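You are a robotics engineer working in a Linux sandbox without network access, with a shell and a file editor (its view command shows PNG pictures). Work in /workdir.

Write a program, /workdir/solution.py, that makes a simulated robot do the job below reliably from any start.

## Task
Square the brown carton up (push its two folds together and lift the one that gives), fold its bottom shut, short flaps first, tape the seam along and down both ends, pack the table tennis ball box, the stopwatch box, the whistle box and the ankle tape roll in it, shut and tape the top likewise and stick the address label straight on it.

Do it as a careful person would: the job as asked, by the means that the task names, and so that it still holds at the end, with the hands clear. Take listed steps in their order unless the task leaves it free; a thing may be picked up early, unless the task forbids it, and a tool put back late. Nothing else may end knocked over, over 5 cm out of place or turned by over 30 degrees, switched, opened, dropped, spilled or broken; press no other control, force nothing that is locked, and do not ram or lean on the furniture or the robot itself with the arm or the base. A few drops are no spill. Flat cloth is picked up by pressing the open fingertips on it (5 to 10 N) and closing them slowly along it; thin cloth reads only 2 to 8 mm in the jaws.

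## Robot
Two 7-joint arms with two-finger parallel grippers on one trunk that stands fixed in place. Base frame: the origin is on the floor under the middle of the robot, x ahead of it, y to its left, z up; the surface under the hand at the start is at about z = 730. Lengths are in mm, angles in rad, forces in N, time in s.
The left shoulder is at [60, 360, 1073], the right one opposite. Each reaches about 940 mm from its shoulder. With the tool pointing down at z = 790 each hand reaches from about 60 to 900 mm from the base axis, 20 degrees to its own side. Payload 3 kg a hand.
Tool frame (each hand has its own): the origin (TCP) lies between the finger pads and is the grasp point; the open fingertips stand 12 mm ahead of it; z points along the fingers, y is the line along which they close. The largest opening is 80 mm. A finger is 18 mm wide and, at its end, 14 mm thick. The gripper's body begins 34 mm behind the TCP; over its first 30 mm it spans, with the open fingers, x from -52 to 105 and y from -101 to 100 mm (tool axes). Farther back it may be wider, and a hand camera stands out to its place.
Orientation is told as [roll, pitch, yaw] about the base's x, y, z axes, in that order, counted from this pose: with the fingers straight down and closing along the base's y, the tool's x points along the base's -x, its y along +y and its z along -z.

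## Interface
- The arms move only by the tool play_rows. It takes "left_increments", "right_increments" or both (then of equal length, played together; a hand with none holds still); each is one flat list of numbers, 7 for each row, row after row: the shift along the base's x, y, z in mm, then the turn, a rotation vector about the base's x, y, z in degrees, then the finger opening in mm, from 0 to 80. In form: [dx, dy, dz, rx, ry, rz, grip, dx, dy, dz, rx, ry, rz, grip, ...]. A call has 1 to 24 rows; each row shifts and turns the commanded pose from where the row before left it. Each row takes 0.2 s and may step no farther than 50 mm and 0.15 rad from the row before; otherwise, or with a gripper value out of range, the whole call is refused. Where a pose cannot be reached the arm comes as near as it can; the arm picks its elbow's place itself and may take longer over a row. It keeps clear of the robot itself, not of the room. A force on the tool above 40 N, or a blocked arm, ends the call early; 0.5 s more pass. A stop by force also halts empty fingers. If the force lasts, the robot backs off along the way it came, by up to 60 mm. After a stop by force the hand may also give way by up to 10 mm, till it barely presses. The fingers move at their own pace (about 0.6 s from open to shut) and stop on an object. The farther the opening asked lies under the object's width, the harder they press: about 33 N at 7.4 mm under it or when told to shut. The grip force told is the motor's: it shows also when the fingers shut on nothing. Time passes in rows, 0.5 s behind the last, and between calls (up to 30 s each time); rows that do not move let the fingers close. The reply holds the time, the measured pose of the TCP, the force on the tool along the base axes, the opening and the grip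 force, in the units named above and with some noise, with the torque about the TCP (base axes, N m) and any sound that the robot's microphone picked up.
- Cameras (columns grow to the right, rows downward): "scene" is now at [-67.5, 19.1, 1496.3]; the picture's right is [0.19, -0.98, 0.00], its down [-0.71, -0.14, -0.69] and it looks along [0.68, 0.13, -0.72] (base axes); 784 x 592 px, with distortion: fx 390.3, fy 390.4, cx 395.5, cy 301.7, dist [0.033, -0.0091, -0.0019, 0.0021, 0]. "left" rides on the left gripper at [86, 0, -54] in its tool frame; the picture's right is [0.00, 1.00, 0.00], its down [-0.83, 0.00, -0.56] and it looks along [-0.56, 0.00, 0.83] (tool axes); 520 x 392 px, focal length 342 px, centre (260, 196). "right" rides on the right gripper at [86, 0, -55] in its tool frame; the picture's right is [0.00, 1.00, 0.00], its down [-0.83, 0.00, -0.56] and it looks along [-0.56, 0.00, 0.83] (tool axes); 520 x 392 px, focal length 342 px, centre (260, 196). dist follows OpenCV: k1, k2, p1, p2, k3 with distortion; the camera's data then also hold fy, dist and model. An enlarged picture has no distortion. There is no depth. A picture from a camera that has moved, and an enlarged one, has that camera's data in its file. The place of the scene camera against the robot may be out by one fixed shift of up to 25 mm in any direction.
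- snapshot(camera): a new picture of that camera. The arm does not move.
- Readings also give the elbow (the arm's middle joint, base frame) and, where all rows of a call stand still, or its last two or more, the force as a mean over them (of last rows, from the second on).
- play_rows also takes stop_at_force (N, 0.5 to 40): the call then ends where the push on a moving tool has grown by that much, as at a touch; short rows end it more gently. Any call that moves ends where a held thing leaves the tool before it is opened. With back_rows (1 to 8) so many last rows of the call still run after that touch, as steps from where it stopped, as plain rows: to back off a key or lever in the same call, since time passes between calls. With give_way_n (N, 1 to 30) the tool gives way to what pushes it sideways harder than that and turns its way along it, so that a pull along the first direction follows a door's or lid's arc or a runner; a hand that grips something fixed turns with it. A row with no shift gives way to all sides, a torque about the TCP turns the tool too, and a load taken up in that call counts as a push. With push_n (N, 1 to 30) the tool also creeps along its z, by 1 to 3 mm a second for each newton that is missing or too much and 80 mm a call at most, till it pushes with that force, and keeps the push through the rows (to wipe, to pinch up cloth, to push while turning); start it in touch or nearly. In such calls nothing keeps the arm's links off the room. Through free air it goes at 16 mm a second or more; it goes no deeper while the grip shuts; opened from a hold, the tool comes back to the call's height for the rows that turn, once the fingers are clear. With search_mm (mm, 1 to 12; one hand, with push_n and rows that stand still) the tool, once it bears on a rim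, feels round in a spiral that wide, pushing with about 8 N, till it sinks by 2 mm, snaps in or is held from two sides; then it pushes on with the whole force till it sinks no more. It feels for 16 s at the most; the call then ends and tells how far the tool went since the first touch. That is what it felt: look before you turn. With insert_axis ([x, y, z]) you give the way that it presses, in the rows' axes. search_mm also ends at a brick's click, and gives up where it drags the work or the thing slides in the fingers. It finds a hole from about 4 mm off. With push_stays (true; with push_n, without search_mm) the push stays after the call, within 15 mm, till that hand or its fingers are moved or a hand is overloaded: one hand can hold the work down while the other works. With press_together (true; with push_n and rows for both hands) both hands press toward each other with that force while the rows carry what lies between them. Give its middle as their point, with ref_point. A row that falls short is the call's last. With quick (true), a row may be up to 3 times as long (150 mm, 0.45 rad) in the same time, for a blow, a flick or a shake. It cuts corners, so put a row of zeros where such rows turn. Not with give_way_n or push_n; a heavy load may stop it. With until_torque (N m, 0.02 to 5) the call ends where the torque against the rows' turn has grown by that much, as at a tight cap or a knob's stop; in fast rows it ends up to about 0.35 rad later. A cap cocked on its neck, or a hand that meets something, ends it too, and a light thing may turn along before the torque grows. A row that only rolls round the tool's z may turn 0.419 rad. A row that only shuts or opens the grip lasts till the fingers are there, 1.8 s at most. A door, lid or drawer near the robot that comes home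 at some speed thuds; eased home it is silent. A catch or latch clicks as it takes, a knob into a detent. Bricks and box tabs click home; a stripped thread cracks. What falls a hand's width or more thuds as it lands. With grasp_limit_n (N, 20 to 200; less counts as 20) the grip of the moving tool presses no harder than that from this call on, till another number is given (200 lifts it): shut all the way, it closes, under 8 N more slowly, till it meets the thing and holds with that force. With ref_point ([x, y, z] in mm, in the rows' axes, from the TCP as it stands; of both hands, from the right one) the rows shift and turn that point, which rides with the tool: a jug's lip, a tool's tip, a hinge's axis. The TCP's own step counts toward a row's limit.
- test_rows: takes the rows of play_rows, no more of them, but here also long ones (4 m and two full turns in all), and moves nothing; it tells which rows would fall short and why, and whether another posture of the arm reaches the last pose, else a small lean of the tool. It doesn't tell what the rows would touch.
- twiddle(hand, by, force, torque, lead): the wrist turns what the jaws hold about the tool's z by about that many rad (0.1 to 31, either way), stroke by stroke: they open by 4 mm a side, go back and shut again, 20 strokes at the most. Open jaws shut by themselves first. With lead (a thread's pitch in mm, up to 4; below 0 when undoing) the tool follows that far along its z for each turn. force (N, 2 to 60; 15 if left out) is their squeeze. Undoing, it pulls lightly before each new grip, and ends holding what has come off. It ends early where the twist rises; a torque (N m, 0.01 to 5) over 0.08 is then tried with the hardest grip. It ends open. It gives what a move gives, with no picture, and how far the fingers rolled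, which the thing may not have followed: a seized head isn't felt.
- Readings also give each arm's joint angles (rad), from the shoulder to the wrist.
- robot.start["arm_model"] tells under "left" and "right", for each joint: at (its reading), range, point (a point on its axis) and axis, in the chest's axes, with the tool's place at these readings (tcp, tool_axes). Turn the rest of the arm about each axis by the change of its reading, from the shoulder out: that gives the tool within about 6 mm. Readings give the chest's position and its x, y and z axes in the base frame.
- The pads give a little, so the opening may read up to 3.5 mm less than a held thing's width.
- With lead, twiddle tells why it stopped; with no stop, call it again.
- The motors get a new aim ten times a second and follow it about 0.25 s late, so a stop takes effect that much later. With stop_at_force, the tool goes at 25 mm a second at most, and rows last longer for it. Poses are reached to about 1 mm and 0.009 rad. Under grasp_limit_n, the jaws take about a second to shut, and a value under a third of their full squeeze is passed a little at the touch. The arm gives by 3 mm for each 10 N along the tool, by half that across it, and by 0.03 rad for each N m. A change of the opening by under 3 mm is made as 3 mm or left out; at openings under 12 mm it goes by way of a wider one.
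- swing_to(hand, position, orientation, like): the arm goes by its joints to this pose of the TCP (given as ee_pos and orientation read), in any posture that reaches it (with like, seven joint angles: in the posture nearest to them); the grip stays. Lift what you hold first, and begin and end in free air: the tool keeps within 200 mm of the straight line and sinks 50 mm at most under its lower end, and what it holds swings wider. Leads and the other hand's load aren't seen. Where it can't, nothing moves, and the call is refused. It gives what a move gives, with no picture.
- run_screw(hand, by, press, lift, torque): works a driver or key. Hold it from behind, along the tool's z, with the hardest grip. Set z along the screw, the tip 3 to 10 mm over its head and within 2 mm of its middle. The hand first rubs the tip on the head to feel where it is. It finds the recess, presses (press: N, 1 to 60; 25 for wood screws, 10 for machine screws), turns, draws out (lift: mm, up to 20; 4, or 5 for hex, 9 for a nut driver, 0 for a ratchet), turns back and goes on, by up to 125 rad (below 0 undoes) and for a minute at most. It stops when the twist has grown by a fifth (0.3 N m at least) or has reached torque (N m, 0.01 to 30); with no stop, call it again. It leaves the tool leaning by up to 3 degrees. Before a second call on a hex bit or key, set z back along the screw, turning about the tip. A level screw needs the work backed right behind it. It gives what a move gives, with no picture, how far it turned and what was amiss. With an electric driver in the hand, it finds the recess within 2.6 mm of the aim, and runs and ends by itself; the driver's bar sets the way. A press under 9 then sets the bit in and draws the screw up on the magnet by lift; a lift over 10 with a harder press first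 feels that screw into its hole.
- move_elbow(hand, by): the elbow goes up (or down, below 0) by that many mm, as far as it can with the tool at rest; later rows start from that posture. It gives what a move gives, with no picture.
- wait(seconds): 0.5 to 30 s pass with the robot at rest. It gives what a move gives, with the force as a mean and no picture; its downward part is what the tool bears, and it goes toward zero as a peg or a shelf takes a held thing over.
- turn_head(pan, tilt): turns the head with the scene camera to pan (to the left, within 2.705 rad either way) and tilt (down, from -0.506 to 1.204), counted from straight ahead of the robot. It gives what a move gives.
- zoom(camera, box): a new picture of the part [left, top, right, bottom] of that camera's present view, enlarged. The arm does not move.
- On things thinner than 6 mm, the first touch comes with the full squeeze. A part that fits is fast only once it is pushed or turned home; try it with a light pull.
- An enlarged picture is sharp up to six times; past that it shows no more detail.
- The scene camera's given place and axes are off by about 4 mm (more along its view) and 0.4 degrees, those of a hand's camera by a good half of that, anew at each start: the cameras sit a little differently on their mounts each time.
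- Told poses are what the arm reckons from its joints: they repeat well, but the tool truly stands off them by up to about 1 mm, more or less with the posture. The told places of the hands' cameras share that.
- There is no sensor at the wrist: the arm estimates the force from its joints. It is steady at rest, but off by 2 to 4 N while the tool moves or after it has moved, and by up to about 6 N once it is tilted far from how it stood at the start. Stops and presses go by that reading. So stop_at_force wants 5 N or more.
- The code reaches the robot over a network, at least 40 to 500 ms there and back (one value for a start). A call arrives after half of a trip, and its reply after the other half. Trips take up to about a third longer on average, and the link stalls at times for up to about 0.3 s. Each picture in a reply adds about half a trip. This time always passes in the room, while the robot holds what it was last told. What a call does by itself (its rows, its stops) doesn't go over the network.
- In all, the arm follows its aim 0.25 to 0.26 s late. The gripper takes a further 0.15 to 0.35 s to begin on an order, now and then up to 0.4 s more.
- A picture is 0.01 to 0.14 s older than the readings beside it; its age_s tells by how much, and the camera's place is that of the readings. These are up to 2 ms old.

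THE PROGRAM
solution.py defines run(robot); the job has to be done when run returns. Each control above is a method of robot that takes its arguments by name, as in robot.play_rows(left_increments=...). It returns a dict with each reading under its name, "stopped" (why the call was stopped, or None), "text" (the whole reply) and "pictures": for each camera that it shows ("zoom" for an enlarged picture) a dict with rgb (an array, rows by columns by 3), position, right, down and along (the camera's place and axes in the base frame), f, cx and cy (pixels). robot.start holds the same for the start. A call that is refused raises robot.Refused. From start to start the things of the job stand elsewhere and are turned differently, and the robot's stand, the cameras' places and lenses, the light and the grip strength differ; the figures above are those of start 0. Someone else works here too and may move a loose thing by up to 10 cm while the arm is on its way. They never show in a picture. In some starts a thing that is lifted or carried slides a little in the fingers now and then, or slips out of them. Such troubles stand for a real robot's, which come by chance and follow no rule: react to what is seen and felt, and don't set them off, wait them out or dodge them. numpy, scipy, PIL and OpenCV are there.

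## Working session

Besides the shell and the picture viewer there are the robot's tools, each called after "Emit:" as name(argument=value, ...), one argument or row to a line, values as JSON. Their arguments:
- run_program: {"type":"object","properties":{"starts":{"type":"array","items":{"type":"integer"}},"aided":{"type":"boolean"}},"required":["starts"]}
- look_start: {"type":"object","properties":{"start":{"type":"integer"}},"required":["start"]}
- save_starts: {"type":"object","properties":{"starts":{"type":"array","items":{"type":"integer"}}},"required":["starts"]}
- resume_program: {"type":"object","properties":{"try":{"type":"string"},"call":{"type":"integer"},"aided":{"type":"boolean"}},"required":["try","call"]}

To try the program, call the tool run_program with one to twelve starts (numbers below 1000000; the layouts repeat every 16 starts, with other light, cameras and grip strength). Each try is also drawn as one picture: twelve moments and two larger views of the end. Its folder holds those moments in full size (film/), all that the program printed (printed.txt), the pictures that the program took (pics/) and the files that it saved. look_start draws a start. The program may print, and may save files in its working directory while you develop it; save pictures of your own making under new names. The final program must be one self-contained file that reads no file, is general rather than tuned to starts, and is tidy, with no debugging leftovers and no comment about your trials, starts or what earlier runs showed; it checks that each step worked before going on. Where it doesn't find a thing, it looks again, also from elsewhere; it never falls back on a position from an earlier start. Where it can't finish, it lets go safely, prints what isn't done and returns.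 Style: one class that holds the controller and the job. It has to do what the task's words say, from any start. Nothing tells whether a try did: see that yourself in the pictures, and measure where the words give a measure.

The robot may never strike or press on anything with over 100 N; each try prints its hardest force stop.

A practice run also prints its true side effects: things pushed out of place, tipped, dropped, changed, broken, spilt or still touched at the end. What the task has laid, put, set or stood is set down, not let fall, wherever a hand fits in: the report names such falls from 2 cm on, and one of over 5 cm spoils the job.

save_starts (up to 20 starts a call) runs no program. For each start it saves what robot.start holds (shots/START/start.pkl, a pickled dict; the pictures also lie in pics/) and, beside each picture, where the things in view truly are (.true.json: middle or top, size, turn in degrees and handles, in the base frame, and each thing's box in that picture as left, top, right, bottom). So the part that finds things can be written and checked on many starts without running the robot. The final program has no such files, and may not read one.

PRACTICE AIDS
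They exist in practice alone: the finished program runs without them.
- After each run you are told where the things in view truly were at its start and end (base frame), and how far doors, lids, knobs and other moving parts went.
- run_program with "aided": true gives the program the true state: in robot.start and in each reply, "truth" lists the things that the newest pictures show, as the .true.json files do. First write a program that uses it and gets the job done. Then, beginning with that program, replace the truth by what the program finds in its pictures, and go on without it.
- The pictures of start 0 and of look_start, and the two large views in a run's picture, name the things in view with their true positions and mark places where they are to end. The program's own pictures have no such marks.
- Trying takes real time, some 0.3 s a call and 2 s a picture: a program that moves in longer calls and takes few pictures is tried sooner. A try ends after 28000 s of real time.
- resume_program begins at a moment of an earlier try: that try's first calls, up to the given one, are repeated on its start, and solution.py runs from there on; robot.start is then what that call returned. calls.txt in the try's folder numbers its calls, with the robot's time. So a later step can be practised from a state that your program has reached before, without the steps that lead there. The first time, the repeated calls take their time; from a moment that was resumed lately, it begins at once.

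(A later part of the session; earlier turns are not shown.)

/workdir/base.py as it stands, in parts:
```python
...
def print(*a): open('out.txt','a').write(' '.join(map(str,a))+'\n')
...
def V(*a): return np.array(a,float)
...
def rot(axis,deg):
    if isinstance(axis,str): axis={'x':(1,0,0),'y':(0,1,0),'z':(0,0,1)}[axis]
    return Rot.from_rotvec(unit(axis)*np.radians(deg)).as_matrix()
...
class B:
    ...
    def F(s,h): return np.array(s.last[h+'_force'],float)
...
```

```bash
cd /workdir && cat mont.py o.sh && cat > data.py <<'E'
import pickle,glob,cv2,numpy as np
def load(s):
    for r in ('041','040'):
        try: f=open(f'/workdir/runs/{r}_start{s}/data.pkl','rb')
        except OSError: continue
        o=[]
        try:
            while 1:
                d=pickle.load(f);d['pic']['rgb']=cv2.imdecode(d['pic']['rgb'],1);o.append(d)
        except EOFError: pass
        return o
def get(s,tag): return [d for d in load(s) if d['tag'].startswith(tag)]
def save(name,ims,cols=3,w=520):
    ims=[cv2.resize(i,(w,int(w*i.shape[0]/i.shape[1])),interpolation=cv2.INTER_AREA) for i in ims]
    h=max(i.shape[0] for i in ims);R=(len(ims)+cols-1)//cols
    o=np.zeros((R*h,cols*w,3),np.uint8)
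    for k,i in enumerate(ims):
        if i.ndim==2:i=np.dstack([i]*3)
        o[k//cols*h:k//cols*h+i.shape[0],k%cols*w:k%cols*w+w]=i
    cv2.imwrite(name,o[...,::-1])
E
python3 -c "
from data import *
D=load(20)
print([d['tag'] for d in D])
print({k:v for k,v in D[0]['pic'].items() if k!='rgb'}, D[1]['pic']['rgb'].shape,{k:v for k,v in D[1]['pic'].items() if k!='rgb'})
for n,t in D[1]['truth'].items(): print(t)
save('v/m.png',[d['pic']['rgb'] for d in D[:16]],4,480)
"; ls runs | tail -30
```

```text
import sys,cv2,numpy as np
# usage: mont.py out cols scale files...
out,cols,sc=sys.argv[1],int(sys.argv[2]),float(sys.argv[3]);fs=sys.argv[4:]
ims=[cv2.imread(f) for f in fs]
ims=[cv2.resize(i,None,fx=sc if sc<10 else sc/i.shape[1],fy=sc if sc<10 else sc/i.shape[1],interpolation=cv2.INTER_AREA) for i in ims]
h=max(i.shape[0] for i in ims);w=max(i.shape[1] for i in ims)
M=np.zeros((h*((len(ims)+cols-1)//cols),w*min(cols,len(ims)),3),np.uint8)
for k,(i,f) in enumerate(zip(ims,fs)):
    cv2.putText(i,f.split('/')[-1][:-4],(3,13),0,.45,(0,255,255),1)
    M[k//cols*h:k//cols*h+i.shape[0],k%cols*w:k%cols*w+i.shape[1]]=i
cv2.imwrite(out,M)
#!/bin/bash
# usage: o.sh [n last zooms] [cols] [width]
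d=$(ls -d runs/* | tail -1); echo $d $(tail -1 $d/calls.txt); cut -c1-170 $d/out.txt
python3 mont.py v/m.png ${2:-2} ${3:-500} $(ls $d/pics/*zoom.png | tail -${1:-4})
['scene', 'survey', 'flat', 'goods', 'gun', 'label', 'cal left', 'cal right', 'cal left', 'cal right', 'w flat', 'w gun', 'w table tennis ball box', 'held table tennis ball box', 'w stopwatch box', 'held stopwatch box', 'w whistle box', 'held whistle box', 'w ankle tape roll', 'held ankle tape roll', 'end']
{'position': array([-6.8600e+01,  2.0000e-01,  1.4921e+03]), 'right': array([ 0.0016, -1.    ,  0.    ]), 'down': array([-0.7518, -0.0013, -0.6594]), 'along': array([ 0.6594,  0.001 , -0.7518]), 'f': 397.1, 'cx': 395.5, 'cy': 301.7, 'fy': 397.3, 'dist': array([ 0.033 , -0.0091, -0.0019,  0.0021,  0.    ]), 'model': 'radial', 'age_s': 0.017} (591, 784, 3) {'position': array([-6.8600e+01,  1.0000e-01,  1.4921e+03]), 'right': array([ 0.0017, -1.    ,  0.    ]), 'down': array([-0.7518, -0.0013, -0.6594]), 'along': array([ 0.6594,  0.0011, -0.7518]), 'f': 628.6, 'cx': 418.7, 'cy': 277.2, 'age_s': 0.024}
{'name': 'table tennis ball box', 'centre': [324.0, 408.0, 761.0], 'size': [125.0, 42.0, 42.0], 'yaw': 85.0, 'tilt': 0, 'foot_top_z': [740.0, 782.0]}
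{'name': 'brown carton inside', 'top': [365.0, 136.0, 813.0], 'size': [208.0, 148.0], 'yaw': -94.0}
{'name': 'stopwatch box', 'centre': [408.0, 445.0, 755.0], 'size': [85.0, 52.0, 30.0], 'yaw': 85.0, 'tilt': 0, 'foot_top_z': [740.0, 770.0]}
{'name': 'whistle box', 'centre': [393.0, 336.0, 754.0], 'size': [60.0, 40.0, 28.0], 'yaw': 85.0, 'tilt': 0, 'foot_top_z': [740.0, 768.0]}
{'name': 'ankle tape roll', 'centre': [469.0, 359.0, 759.0], 'size': [54.0, 54.0, 38.0], 'yaw': 85.0, 'tilt': 0, 'foot_top_z': [740.0, 778.0]}
{'name': 'address label', 'centre': [589.0, 260.0, 805.0], 'size': [76.0, 114.0, 0.0], 'yaw': -70.0, 'tilt': 0, 'foot_top_z': [804.0, 806.0]}
{'name': 'gear board', 'centre': [399.0, 401.0, 735.0], 'size': [210.0, 210.0, 10.0], 'yaw': 85.0, 'tilt': 0, 'foot_top_z': [730.0, 740.0]}
{'name': 'yellow plug', 'centre': [563.0, 546.0, 737.0], 'size': [14.0, 14.0, 70.0], 'yaw': 90.0, 'tilt': 90, 'foot_top_z': [730.0, 744.0]}
{'name': 'blue plug', 'centre': [563.0, 486.0, 737.0], 'size': [14.0, 14.0, 70.0], 'yaw': 90.0, 'tilt': 90, 'foot_top_z': [730.0, 744.0]}
{'name': 'red plug', 'centre': [563.0, 606.0, 737.0], 'size': [14.0, 14.0, 70.0], 'yaw': 90.0, 'tilt': 90, 'foot_top_z': [730.0, 744.0]}
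{'name': 'brown carton left top flap', 'centre': [499.0, 158.0, 738.0], 'handles': [[531.0, 156.0, 738.0]], 'moves': 'turns', 'axis': [0.06, 1.0, -0.03], 'pivot': [458.0, 160.0, 738.0], 'now': 0.0, 'shut_open': [90.0, 0.0]}
{'name': 'brown carton front top flap', 'centre': [501.0, 127.0, 732.0], 'handles': [[533.0, 125.0, 732.0]], 'moves': 'turns', 'axis': [-0.06, -1.0, 0.0], 'pivot': [460.0, 130.0, 732.0], 'now': 0.0, 'shut_open': [90.0, 0.0]}
{'name': 'brown carton back top flap', 'centre': [491.0, -32.0, 741.0], 'handles': [[523.0, -34.0, 741.0]], 'moves': 'turns', 'axis': [0.06, 1.0, 0.0], 'pivot': [450.0, -30.0, 741.0], 'now': 0.0, 'shut_open': [90.0, 0.0]}
{'name': 'brown carton left wall', 'centre': [412.0, 163.0, 738.0], 'moves': 'turns', 'axis': [-1.0, 0.06, 0.0], 'pivot': [407.0, 83.0, 739.0], 'now': 2.0, 'shut_open': [90.0, 0.0]}
{'name': 'brown carton back wall', 'centre': [400.0, -27.0, 741.0], 'moves': 'turns', 'axis': [-1.0, 0.06, 0.0], 'pivot': [393.0, -136.0, 739.0], 'now': 178.0, 'shut_open': [90.0, 0.0]}
{'name': 'brown carton left bottom flap', 'centre': [324.0, 168.0, 738.0], 'handles': [[290.0, 145.0, 739.0]], 'moves': 'turns', 'axis': [-0.06, -1.0, 0.03], 'pivot': [365.0, 166.0, 738.0], 'now': 0.0, 'shut_open': [90.0, 0.0]}
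{'name': 'brown carton front bottom flap', 'centre': [319.0, 139.0, 732.0], 'handles': [[289.0, 176.0, 732.0]], 'moves': 'turns', 'axis': [0.06, 1.0, 0.0], 'pivot': [359.0, 136.0, 732.0], 'now': 0.0, 'shut_open': [90.0, 0.0]}
{'name': 'brown carton back bottom flap', 'centre': [309.0, -21.0, 741.0], 'handles': [[274.0, -55.0, 741.0]], 'moves': 'turns', 'axis': [-0.06, -1.0, 0.0], 'pivot': [349.0, -24.0, 741.0], 'now': 0.0, 'shut_open': [90.0, 0.0]}
{'name': 'label feeder', 'centre': [613.0, 269.0, 767.0], 'size': [120.0, 118.0, 75.0], 'yaw': -70.0, 'tilt': 0, 'foot_top_z': [730.0, 805.0]}
{'name': 'red tape gun', 'centre': [471.0, -337.0, 769.0], 'size': [307.0, 125.0, 58.0], 'yaw': 4.0, 'tilt': 0, 'foot_top_z': [740.0, 798.0], 'handles': [[379.0, -360.0, 769.0]]}
{'name': 'tape gun board', 'centre': [478.0, -341.0, 735.0], 'size': [170.0, 360.0, 10.0], 'yaw': -86.0, 'tilt': 0, 'foot_top_z': [730.0, 740.0]}
{'name': 'brown carton', 'centre': [410.0, 133.0, 732.0], 'size': [220.0, 101.0, 4.0], 'yaw': -94.0, 'tilt': 0, 'foot_top_z': [730.0, 733.0]}
027_start1
028_start1
029_start1
030_start1
031_start1
032_start1
033_start1
034_start1
035_start1
036_start1
037_start1
038_start1
039_start0
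040_start16
040_start17
040_start18
040_start19
040_start20
040_start21
040_start22
040_start23
041_start20
041_start24
041_start25
041_start26
041_start27
041_start28
041_start29
041_start30
041_start31
```

View /workdir/v/m.png

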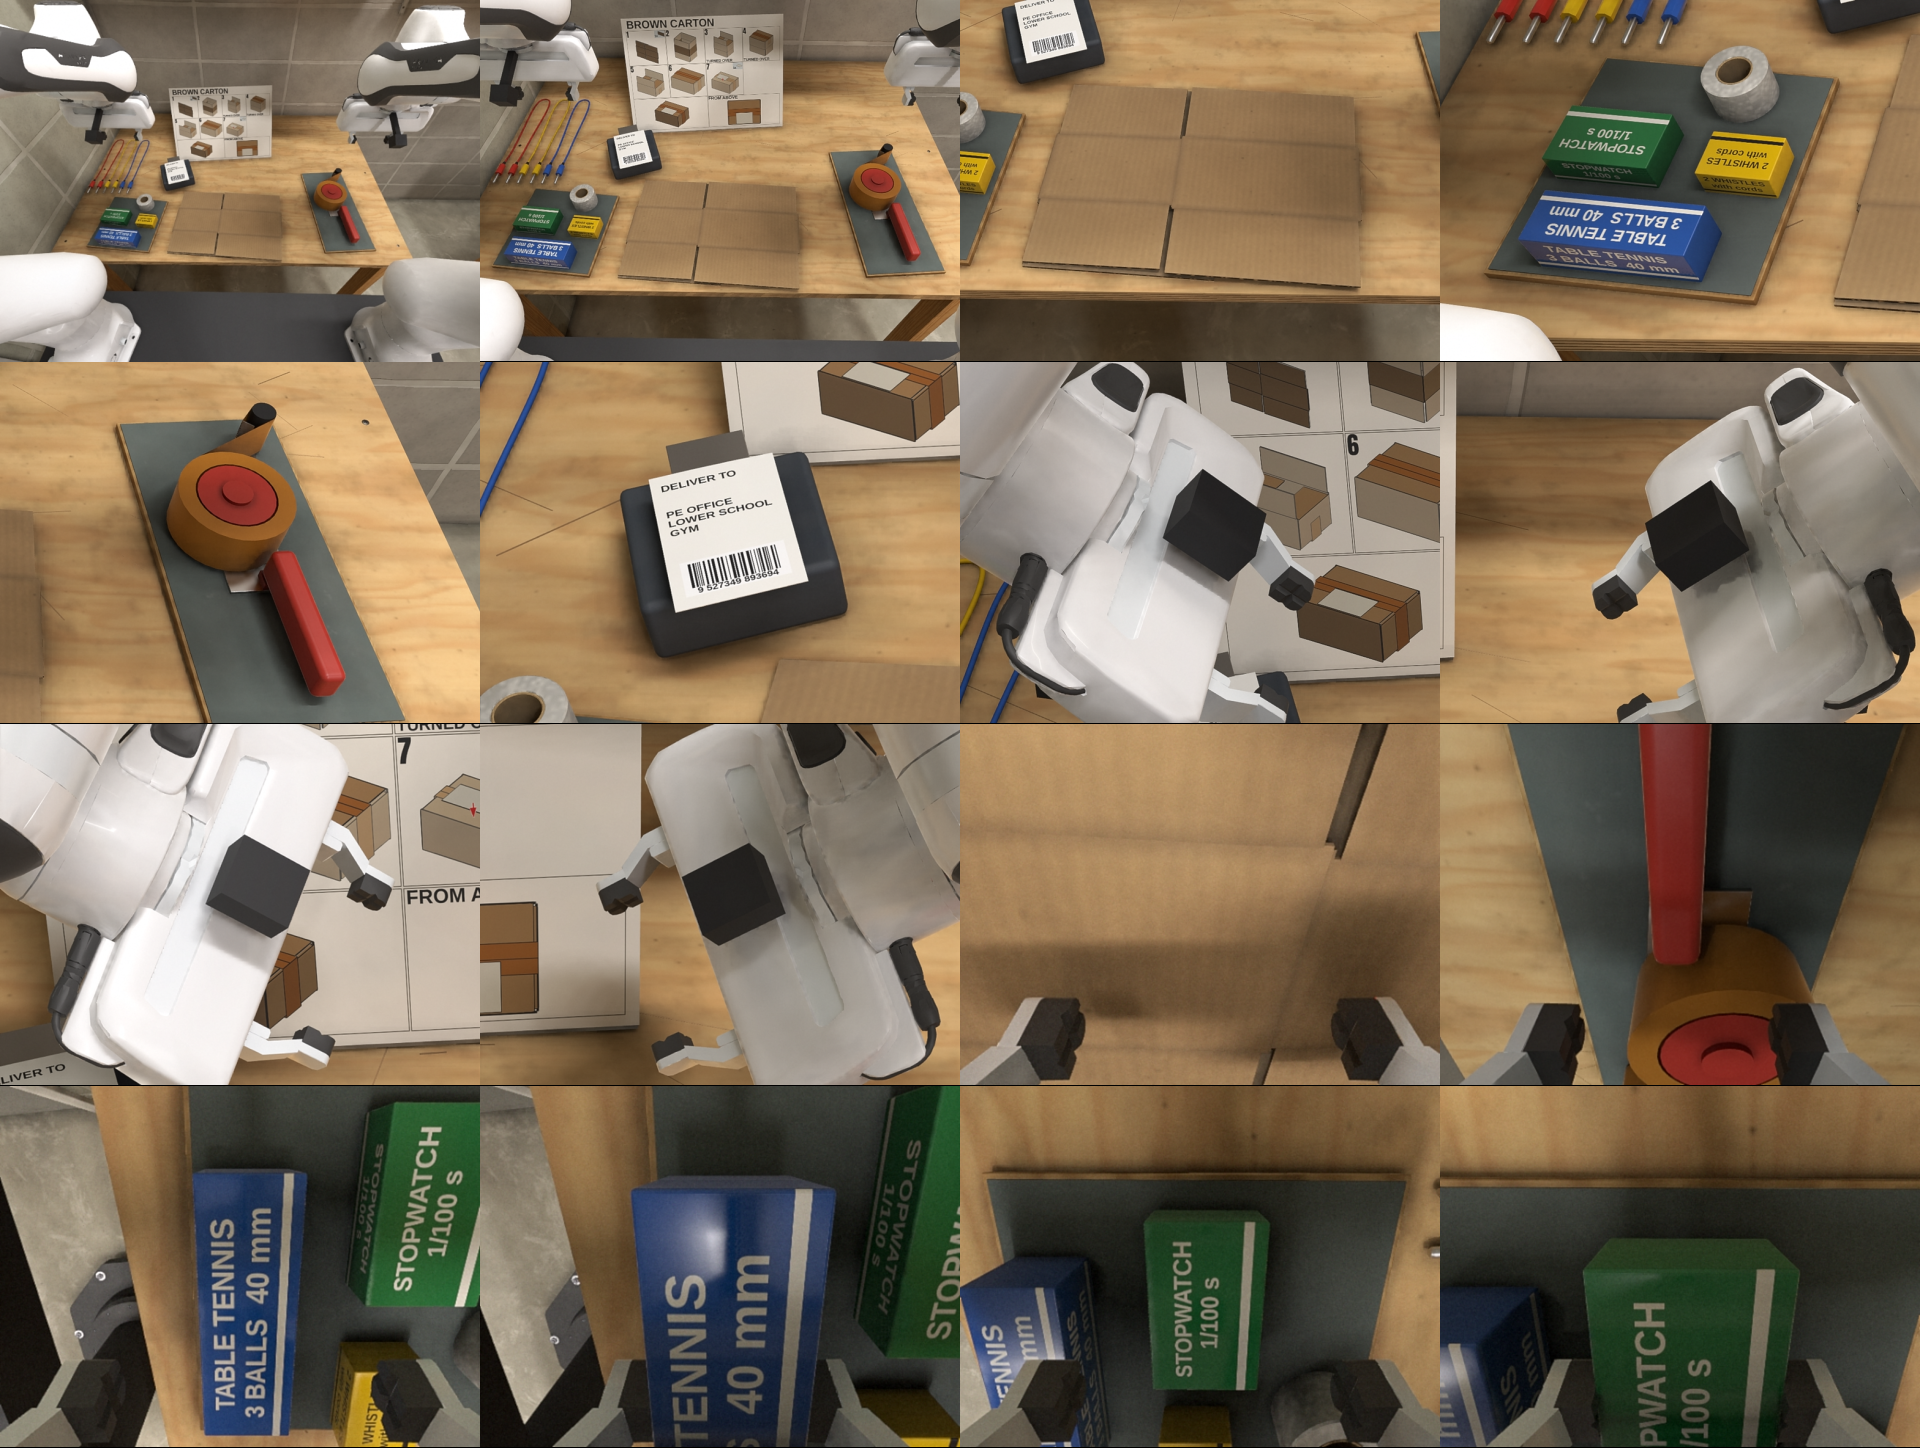

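```bash
cd /workdir && python3 -c "
from data import *
save('v/m.png',[get(s,'survey')[0]['pic']['rgb'] for s in range(16,32)],4,480)
save('v/m2.png',[get(s,'flat')[0]['pic']['rgb'] for s in range(16,32)],4,480)
"
```

```text
(no output)
```

View /workdir/v/m.png

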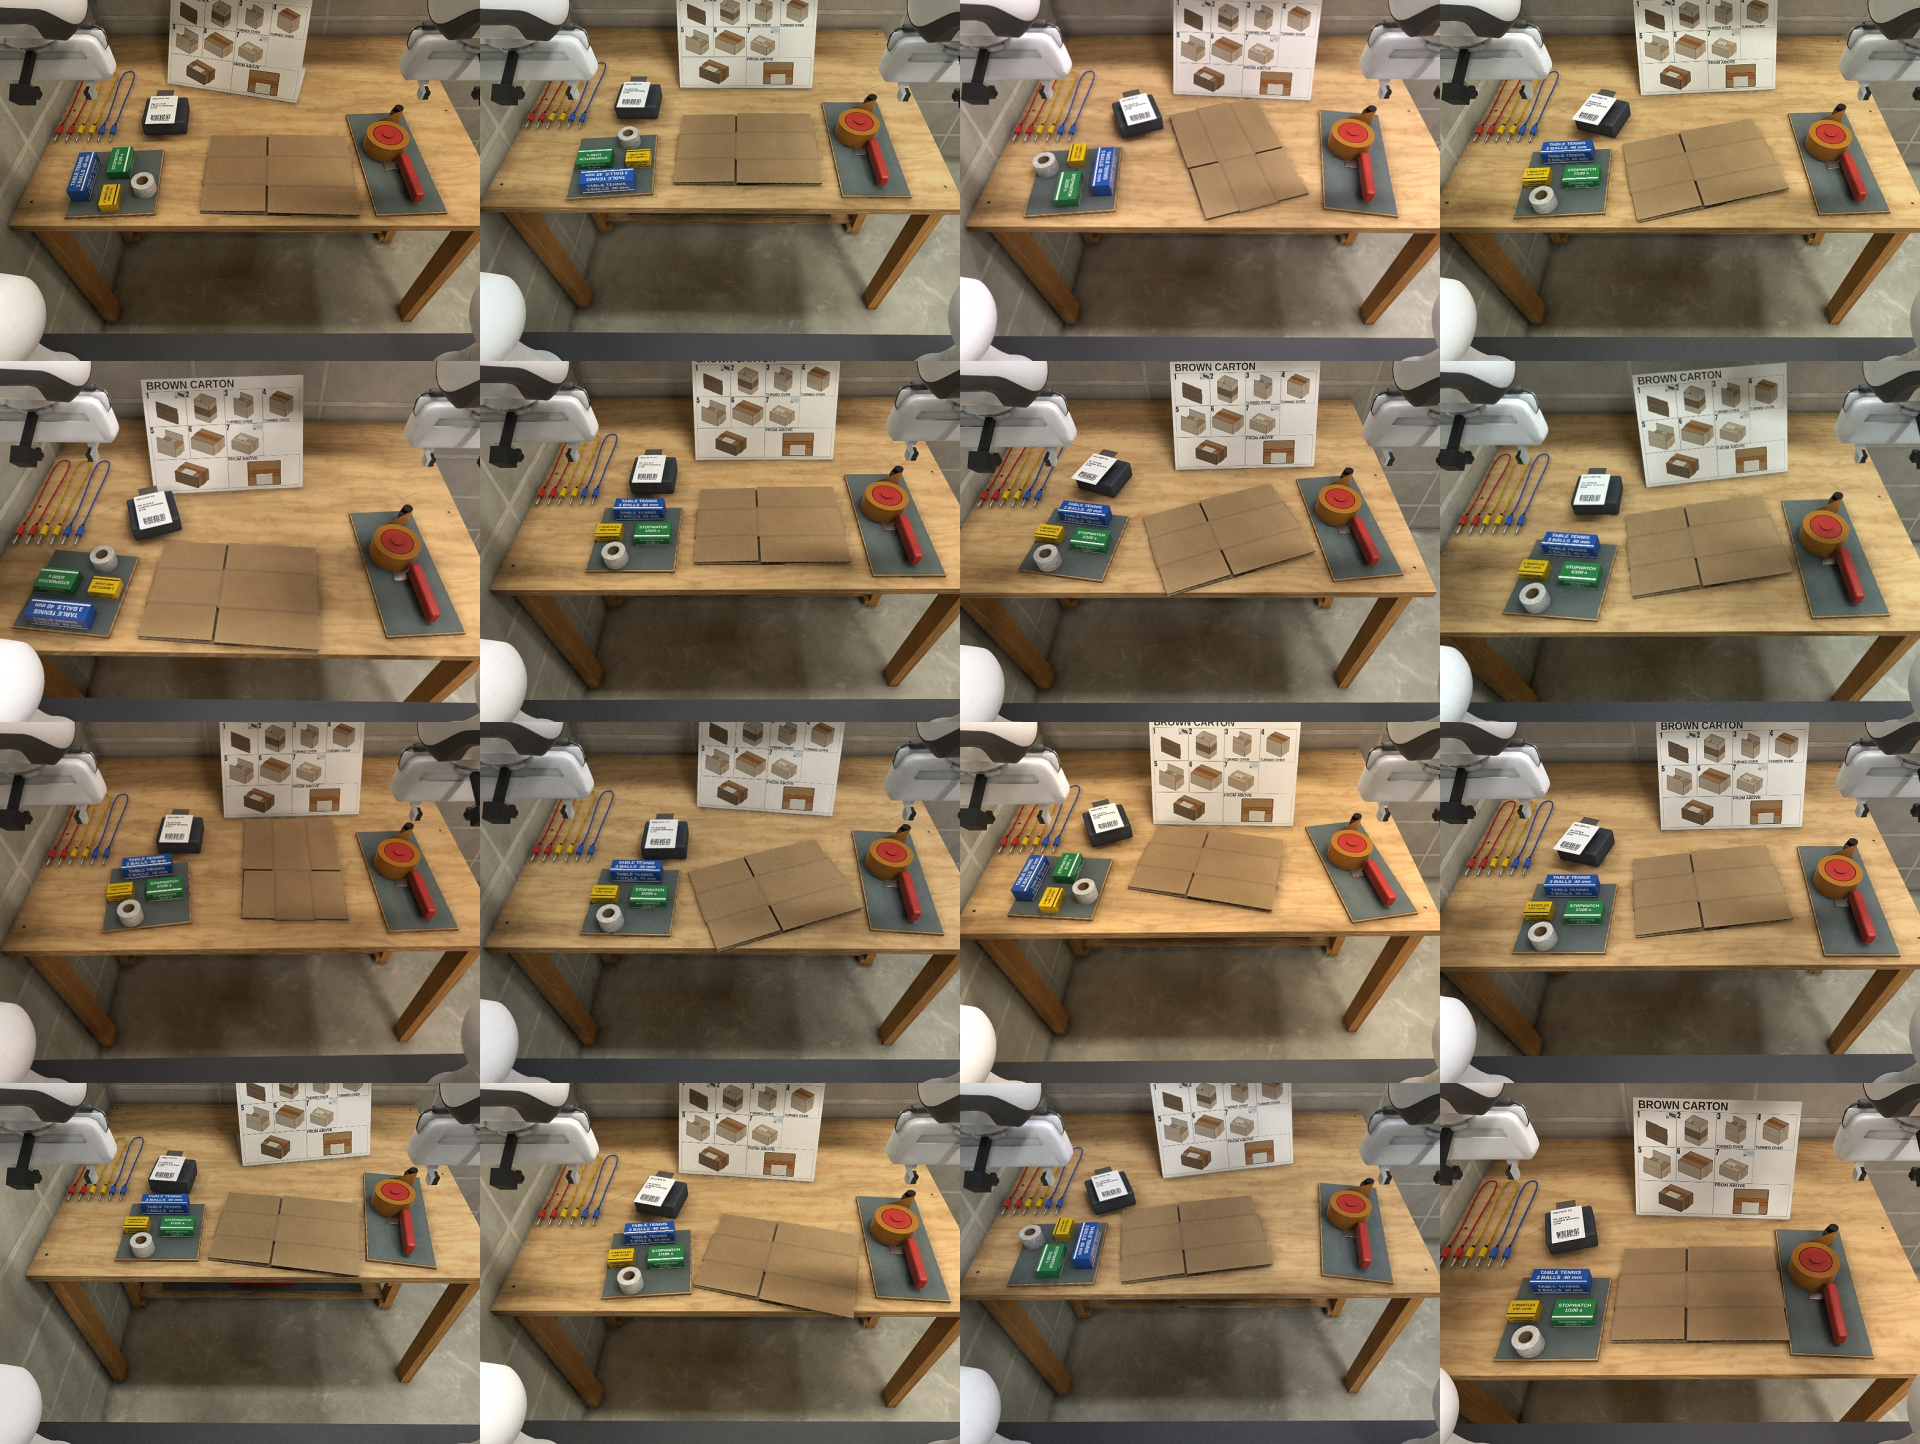

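View /workdir/v/m2.png

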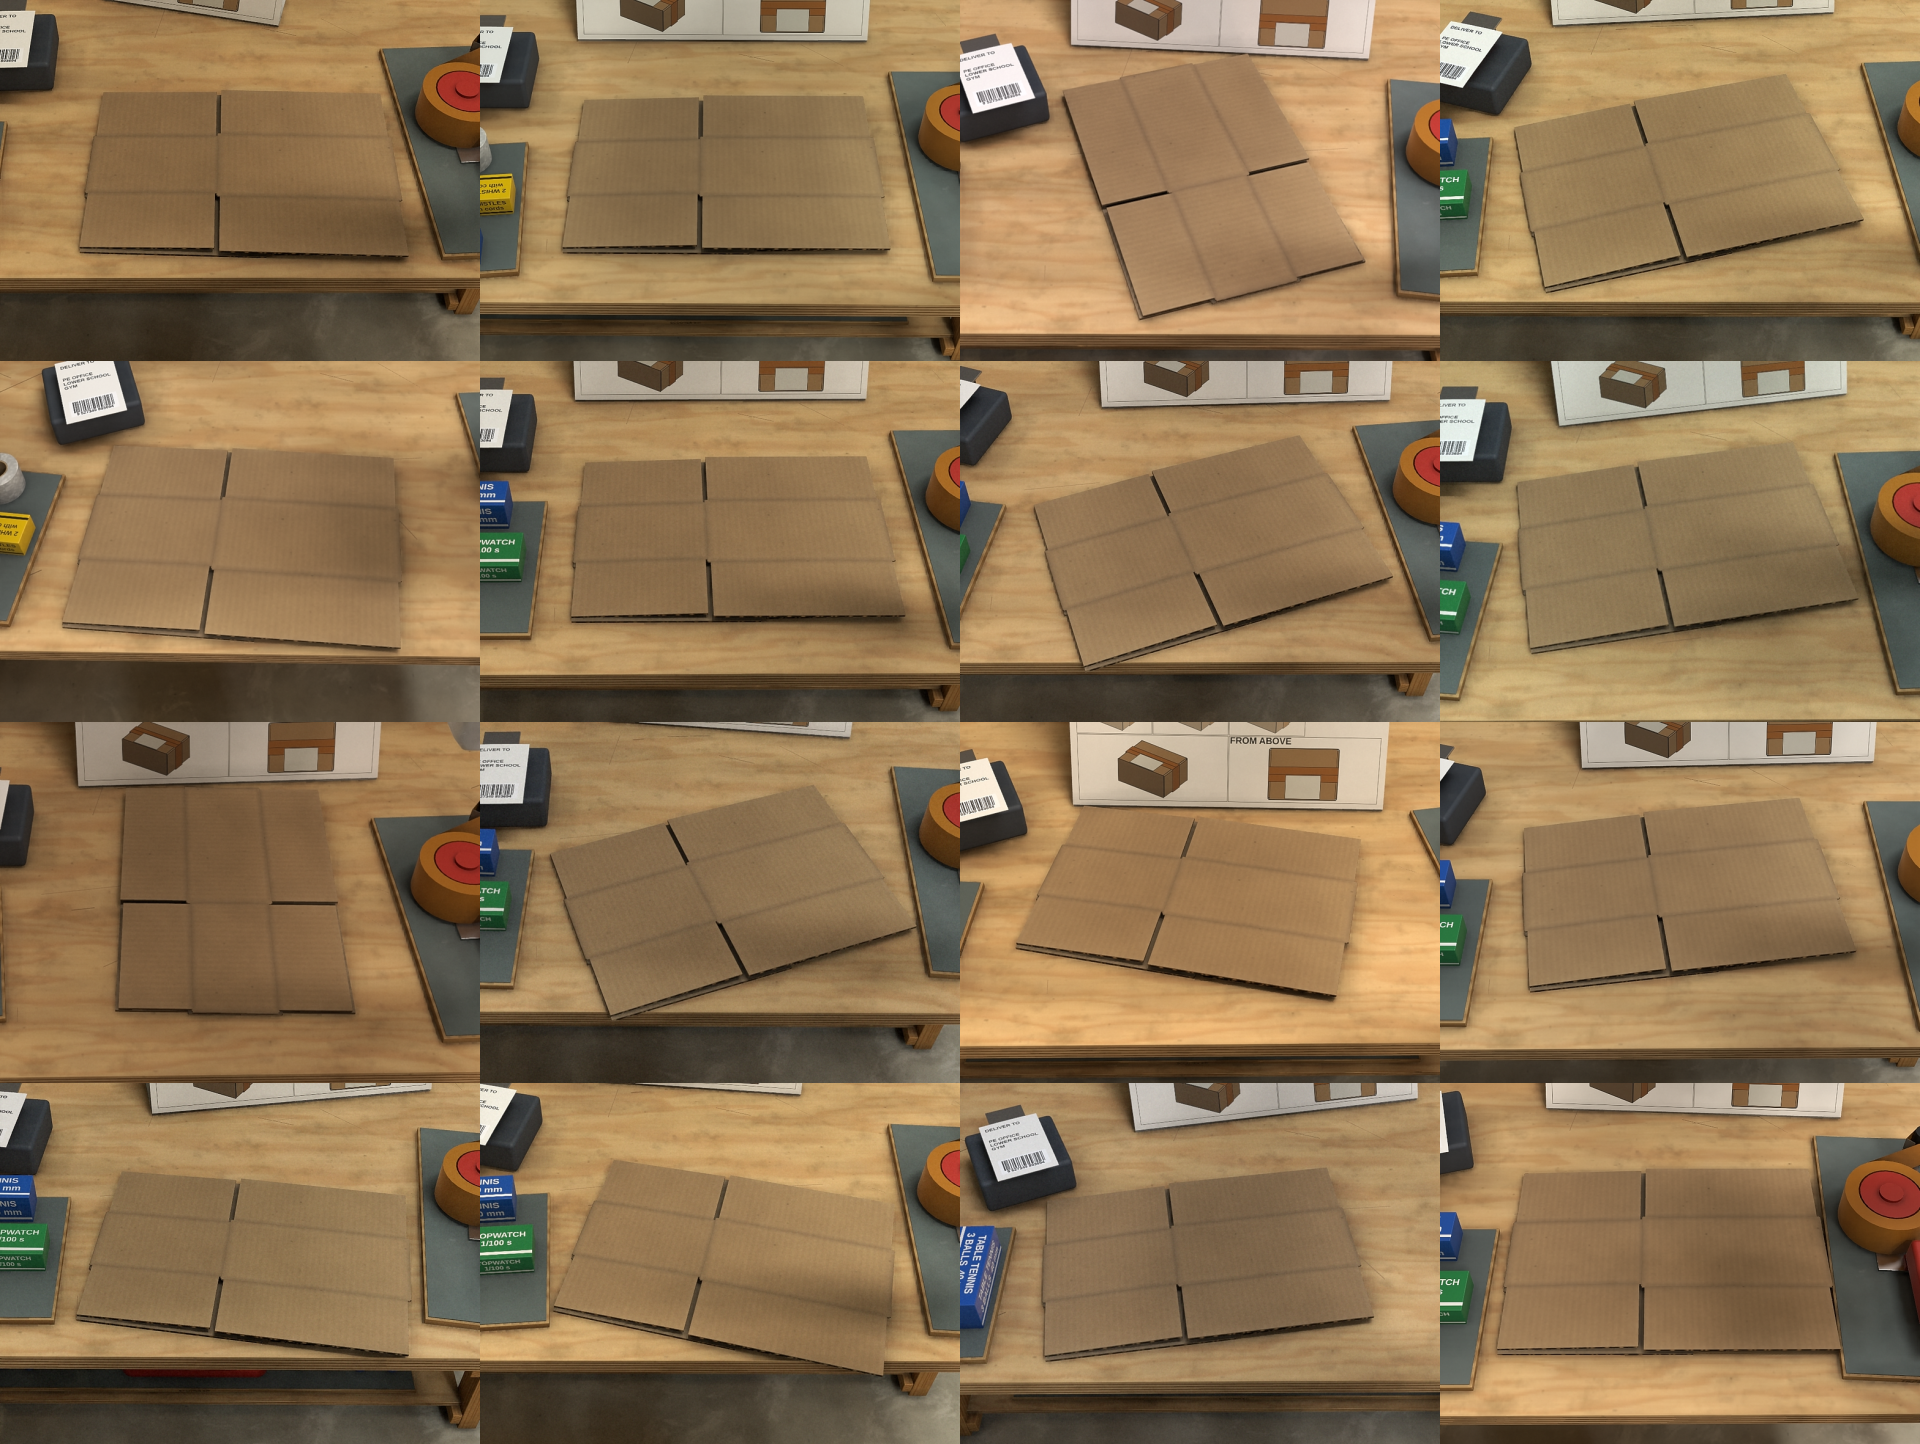

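```bash
cd /workdir && for r in 017 020 021 025 029 032 033 038; do echo $r $(ls runs/${r}_start1/pics/*zoom.png | xargs -n1 basename | tr '\n' ' '); done; ls runs/033_start1/pics | head; cat runs/033_start1/pics/$(ls runs/033_start1/pics | grep zoom.json | head -1); python3 mont.py v/m.png 4 480 $(ls runs/017_start1/pics/*zoom.png | head -8 | tail -3) $(ls runs/033_start1/pics/*zoom.png | sed -n '1p;3p;5p;7p;8p;12p;15p;17p') $(ls runs/033_start1/pics/*zoom.png | tail -1) $(ls runs/025_start1/pics/*zoom.png | tail -1) $(ls runs/029_start1/pics/*zoom.png | tail -1) $(ls runs/021_start1/pics/*zoom.png | head -2)
```

```text
017 037_zoom.png 039_zoom.png 044_zoom.png 048_zoom.png 051_zoom.png 054_zoom.png 055_zoom.png 063_zoom.png 065_zoom.png 071_zoom.png 073_zoom.png 077_zoom.png 081_zoom.png
020 078_zoom.png 080_zoom.png 084_zoom.png 086_zoom.png 089_zoom.png 094_zoom.png 098_zoom.png 101_zoom.png 102_zoom.png 106_zoom.png 108_zoom.png 110_zoom.png 112_zoom.png 114_zoom.png 115_zoom.png 124_zoom.png
021 104_zoom.png
025 153_zoom.png 162_zoom.png 164_zoom.png 166_zoom.png
029 167_zoom.png 171_zoom.png 173_zoom.png 176_zoom.png 178_zoom.png 180_zoom.png 182_zoom.png 184_zoom.png 186_zoom.png 188_zoom.png 191_zoom.png 195_zoom.png 198_zoom.png
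032 201_zoom.png 203_zoom.png 207_zoom.png 212_zoom.png 219_zoom.png 222_zoom.png 223_zoom.png 227_zoom.png 232_zoom.png 239_zoom.png 242_zoom.png 243_zoom.png 247_zoom.png 252_zoom.png 257_zoom.png 258_zoom.png 262_zoom.png 267_zoom.png 272_zoom.png 274_zoom.png
033 275_zoom.png 277_zoom.png 284_zoom.png 287_zoom.png 291_zoom.png 293_zoom.png 298_zoom.png 300_zoom.png 303_zoom.png 306_zoom.png 308_zoom.png 310_zoom.png 315_zoom.png 318_zoom.png 321_zoom.png 322_zoom.png 326_zoom.png 327_zoom.png 330_zoom.png 333_zoom.png 338_zoom.png 345_zoom.png 357_zoom.png 358_zoom.png 360_zoom.png
038 424_zoom.png
275_zoom.json
275_zoom.png
276_scene.json
276_scene.png
277_zoom.json
277_zoom.png
284_zoom.json
284_zoom.png
287_zoom.json
287_zoom.png
{"position": [-65.5, 22.7, 1500.4], "right": [0.2225, -0.9749, 0.0001], "down": [-0.6759, -0.1543, -0.7207], "along": [0.7026, 0.1603, -0.6933], "f": 1461.0, "cx": 135.1, "cy": 207.1, "age_s": 0.112}
```

View /workdir/v/m.png

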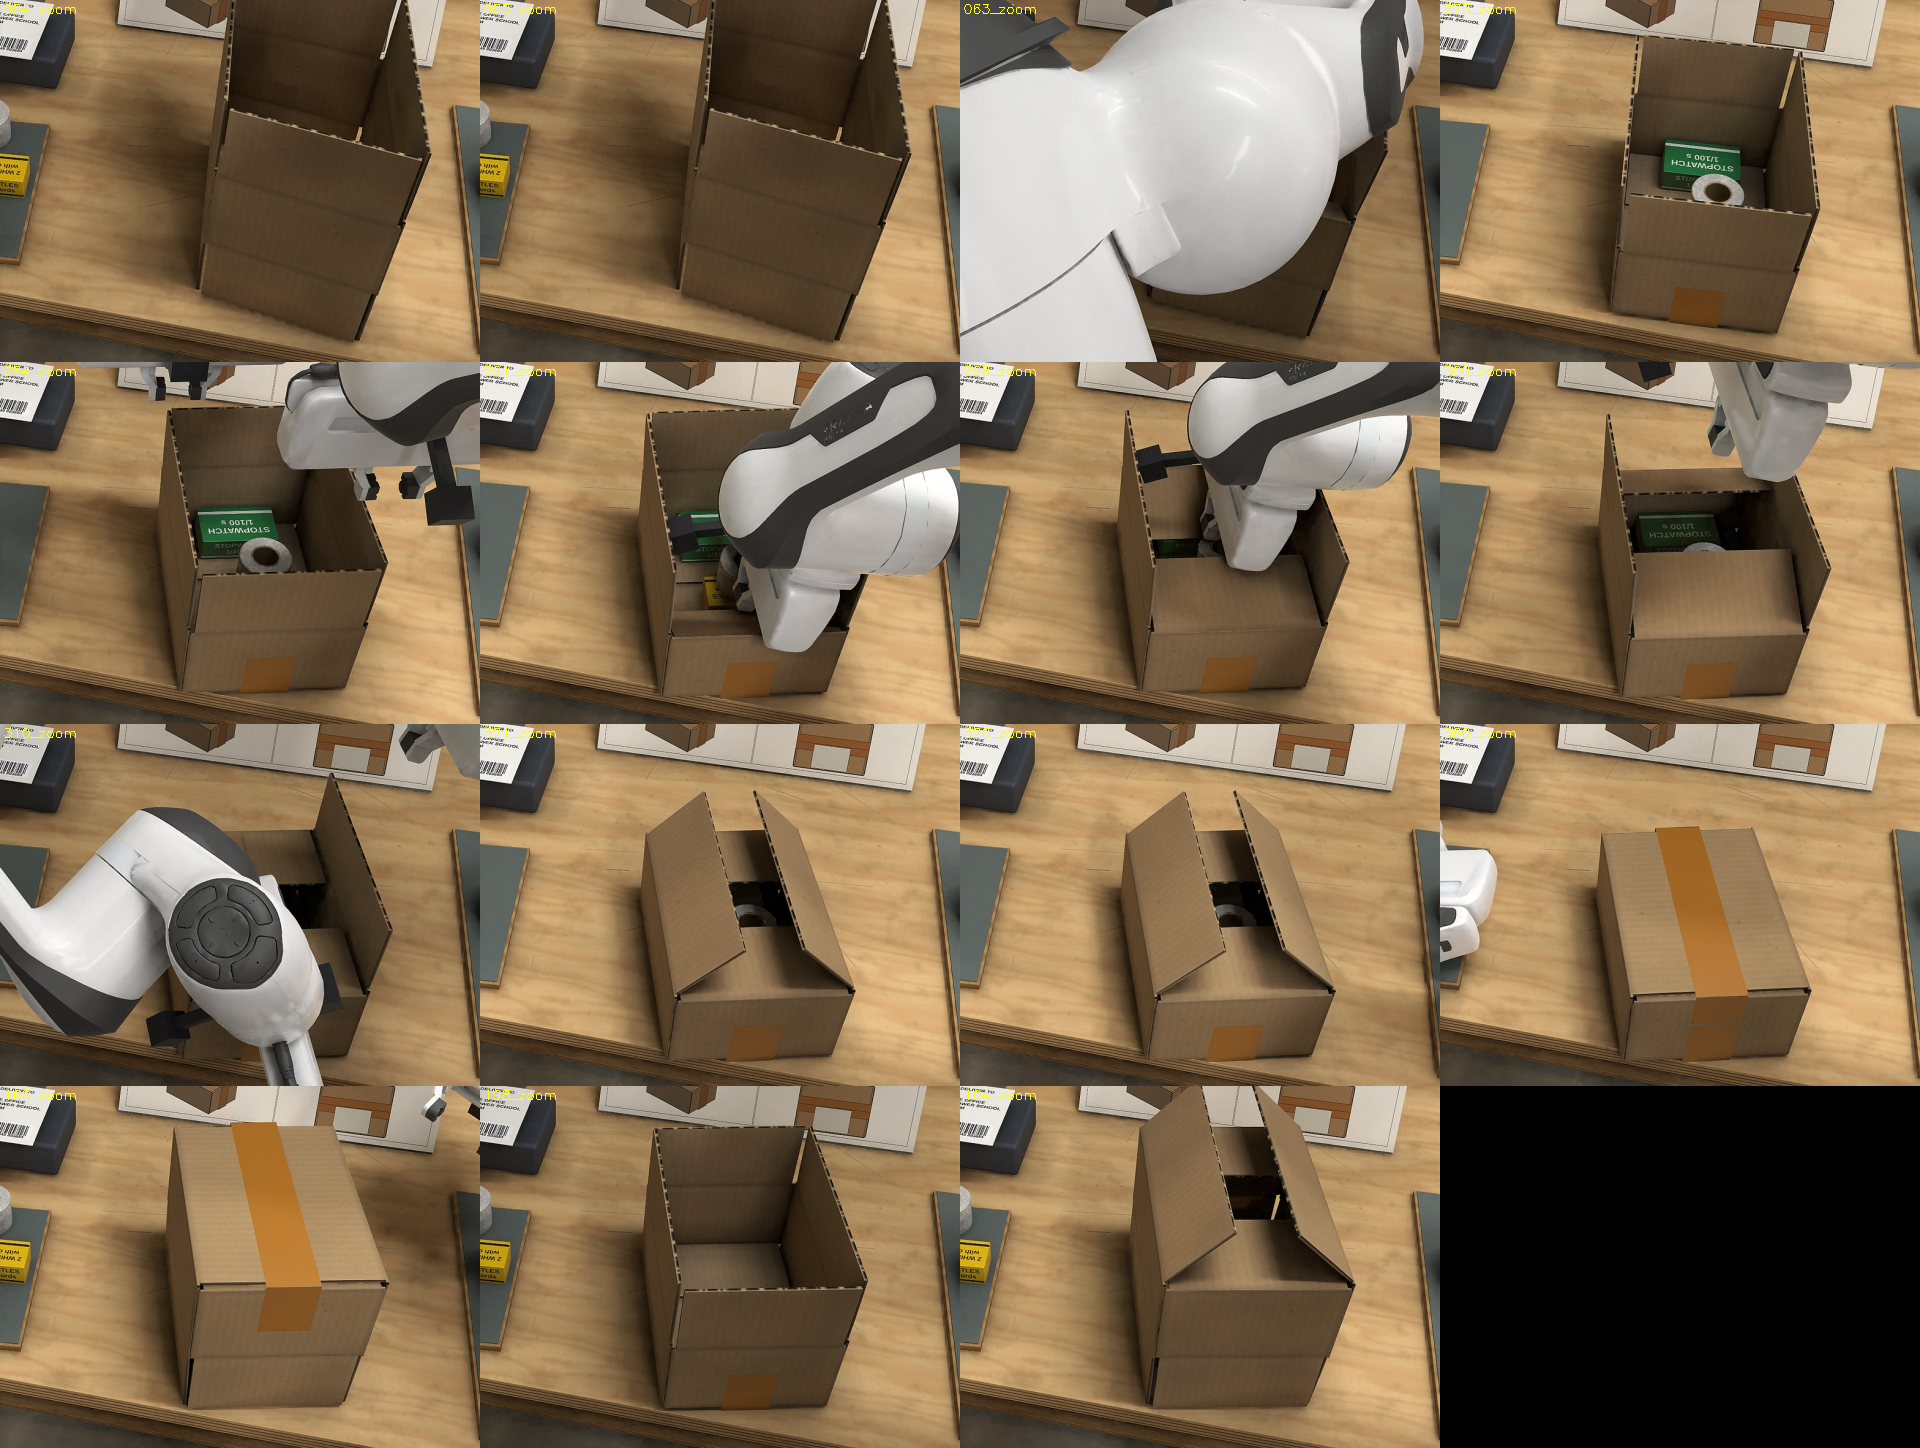

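```bash
cd /workdir
cat > lay.py <<'E'
from data import *
from base import V,rot
import builtins;print=builtins.print
from scipy.spatial import ConvexHull
ims=[]
for s in range(16,32):
    T=get(s,'survey')[0]['truth']
    def rect(n,sz=None,c=None,yaw=None):
        t=T[n];sz=sz or t['size'];M=rot('z',t['yaw'] if yaw is None else yaw);c=V(*t['centre']) if c is None else c
        return np.array([c+M@V(a*sz[0]/2,b*sz[1]/2,0) for a,b in((1,1),(1,-1),(-1,-1),(-1,1))])[:,:2]
    y=T['brown carton inside']['yaw'];c=V(*T['brown carton']['centre'])+rot('z',y)@V(80,0,0)
    gb=rect('gear board');tb=rect('tape gun board');fd=rect('label feeder')
    print(s%16,'flat',c[:2].round(),y,'gear x',gb[:,0].min().round(),gb[:,0].max().round(),'y',np.sort(gb[:,1])[:2].round(),'gunb x',tb[:,0].min().round(),'y',np.sort(tb[:,1])[2:].round(),'gap',(gb[:,1].min()-tb[:,1].max()).round(),'feeder',fd.min(0).round(),'gun',T['red tape gun']['handles'][0][:2],T['red tape gun']['yaw'])
E
python3 lay.py
cat > cal.py <<'E'
from data import *
from scipy.optimize import least_squares
from scipy.spatial.transform import Rotation as Rot
import itertools
DOWN=np.diag([-1.,1,-1]);CUBE=np.array(list(itertools.product((-.5,.5),repeat=3)))
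def project(p,P,fix):
    A=np.array([p['right'],p['down'],p['along']])@Rot.from_rotvec(fix[3:]/1000).as_matrix().T
    d=(P-p['position']-fix[:3])@A.T
    return d[:,:2]/d[:,2:]*p['f']+(p['cx'],p['cy'])
def hull_distance(c,pts):
    h=c[cv2.convexHull(c.astype(np.float32),returnPoints=False).ravel()];s=np.roll(h,-1,0)-h
    n=s[:,::-1]*(1,-1)/np.linalg.norm(s,axis=1,keepdims=True)
    return (pts@n.T-(h*n).sum(1)).max(1)
def blob(p):
    g=cv2.GaussianBlur(p['rgb'].mean(2),(0,0),1);w=np.percentile(g,80)
    m=cv2.morphologyEx((g<.36*w).astype(np.uint8),cv2.MORPH_OPEN,np.ones((7,7)))
    cs=cv2.findContours(m,cv2.RETR_EXTERNAL,cv2.CHAIN_APPROX_NONE)[0]
    c=max(cs,key=lambda c:cv2.pointPolygonTest(c,(392,296),True));return c[::4,0].astype(float)
if __name__=='__main__':
    ims=[];S={}
    for s in range(16,32):
        S[s]=[]
        for d in get(s,'cal'):
            h=d['tag'][4:];R=Rot.from_euler('xyz',d['state'][h+'_orientation']).as_matrix()@DOWN;P=np.array(d['state'][h+'_ee_pos'])
            S[s].append((d['pic'],P,R,blob(d['pic'])))
    def res(s,fix,box): return np.concatenate([hull_distance(project(p,P+(box[:3]+CUBE*box[3:])@R.T,fix),b) for p,P,R,b in S[s]])
    box=np.array([-41,0,-66,22,32,36.]);F={}
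    for s in S: F[s]=least_squares(lambda f:np.r_[res(s,f,box),f/2],np.zeros(6),loss='soft_l1').x
    r=least_squares(lambda x:np.concatenate([np.r_[res(s,x[6*i+6:6*i+12],x[:6]),x[6*i+6:6*i+12]/2] for i,s in enumerate(S)]),np.r_[box,np.concatenate(list(F.values()))],loss='cauchy',max_nfev=25)
    box=r.x[:6];print(box.round(2))
    for i,s in enumerate(S):
        f=r.x[6*i+6:6*i+12];print(s,f.round(1),np.percentile(abs(res(s,f,box)),[50,90]).round(1))
        for p,P,R,b in S[s][1::2]:
            im=p['rgb'].copy()
            for q in b: cv2.circle(im,tuple(q.astype(int)),1,(255,0,0))
            cv2.polylines(im,[cv2.convexHull(project(p,P+(box[:3]+CUBE*box[3:])@R.T,f).round().astype(np.int32))],1,(0,255,0));ims.append(im[150:440,250:540])
    save('v/m.png',ims,8,230)
E
python3 cal.py
```

```text
[-42.03   0.   -63.15  21.7   31.38  35.18]
16 [-6.   6.1 -4.1 -2.8  7.1 -6.7] [0.5 1.4]
17 [-6.2 -0.7 -4.4  0.6  4.5  5.3] [0.6 1.8]
18 [  1.1  -3.5 -14.5   2.8   3.5   0.7] [0.5 1.5]
19 [ -0.3  -2.4 -13.9  -2.2   0.9   2.2] [0.5 2.2]
20 [  2.4   7.8  -7.  -12.5   3.7   7.3] [0.4 1.3]
21 [ -0.    6.7 -14.8   3.8  -1.4  -0.1] [0.4 1.4]
22 [ 2.3  6.  -8.9 -1.6 -4.7 -0.5] [  0.6 106.8]
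23 [  4.4  -8.9 -12.3   3.   -0.7  -1.8] [0.4 1.1]
24 [ -1.9  -4.2  -5.   -1.3   7.8 -14.8] [0.4 1. ]
25 [  5.7   6.7 -19.3  -6.8   5.4  -1.4] [0.3 1.2]
26 [  2.7  -4.7 -13.6   5.1   1.8  -3.9] [0.5 8.7]
27 [ -4.6  -4.3 -16.4   3.1   4.4  -4.4] [0.4 1.2]
28 [ 132.7  145.5   68.2  -73.3  163.3 -152.9] [ 35.9 132.5]
29 [  2.9   9.  -15.8   0.8  -0.3   0.2] [0.4 1.1]
30 [ 3.2 -0.5 -9.1  4.1  3.4 -3.1] [0.4 1.3]
31 [  8.5 -10.6 -25.7  -7.6   0.9  -3.8] [  1.7 123.3]Traceback (most recent call last):
  File "/workdir/lay.py", line 12, in <module>
    gb=rect('gear board');tb=rect('tape gun board');fd=rect('label feeder')
                                                       ~~~~^^^^^^^^^^^^^^^^
  File "/workdir/lay.py", line 9, in rect
    t=T[n];sz=sz or t['size'];M=rot('z',t['yaw'] if yaw is None else yaw);c=V(*t['centre']) if c is None else c
      ~^^^
KeyError: 'label feeder'
```

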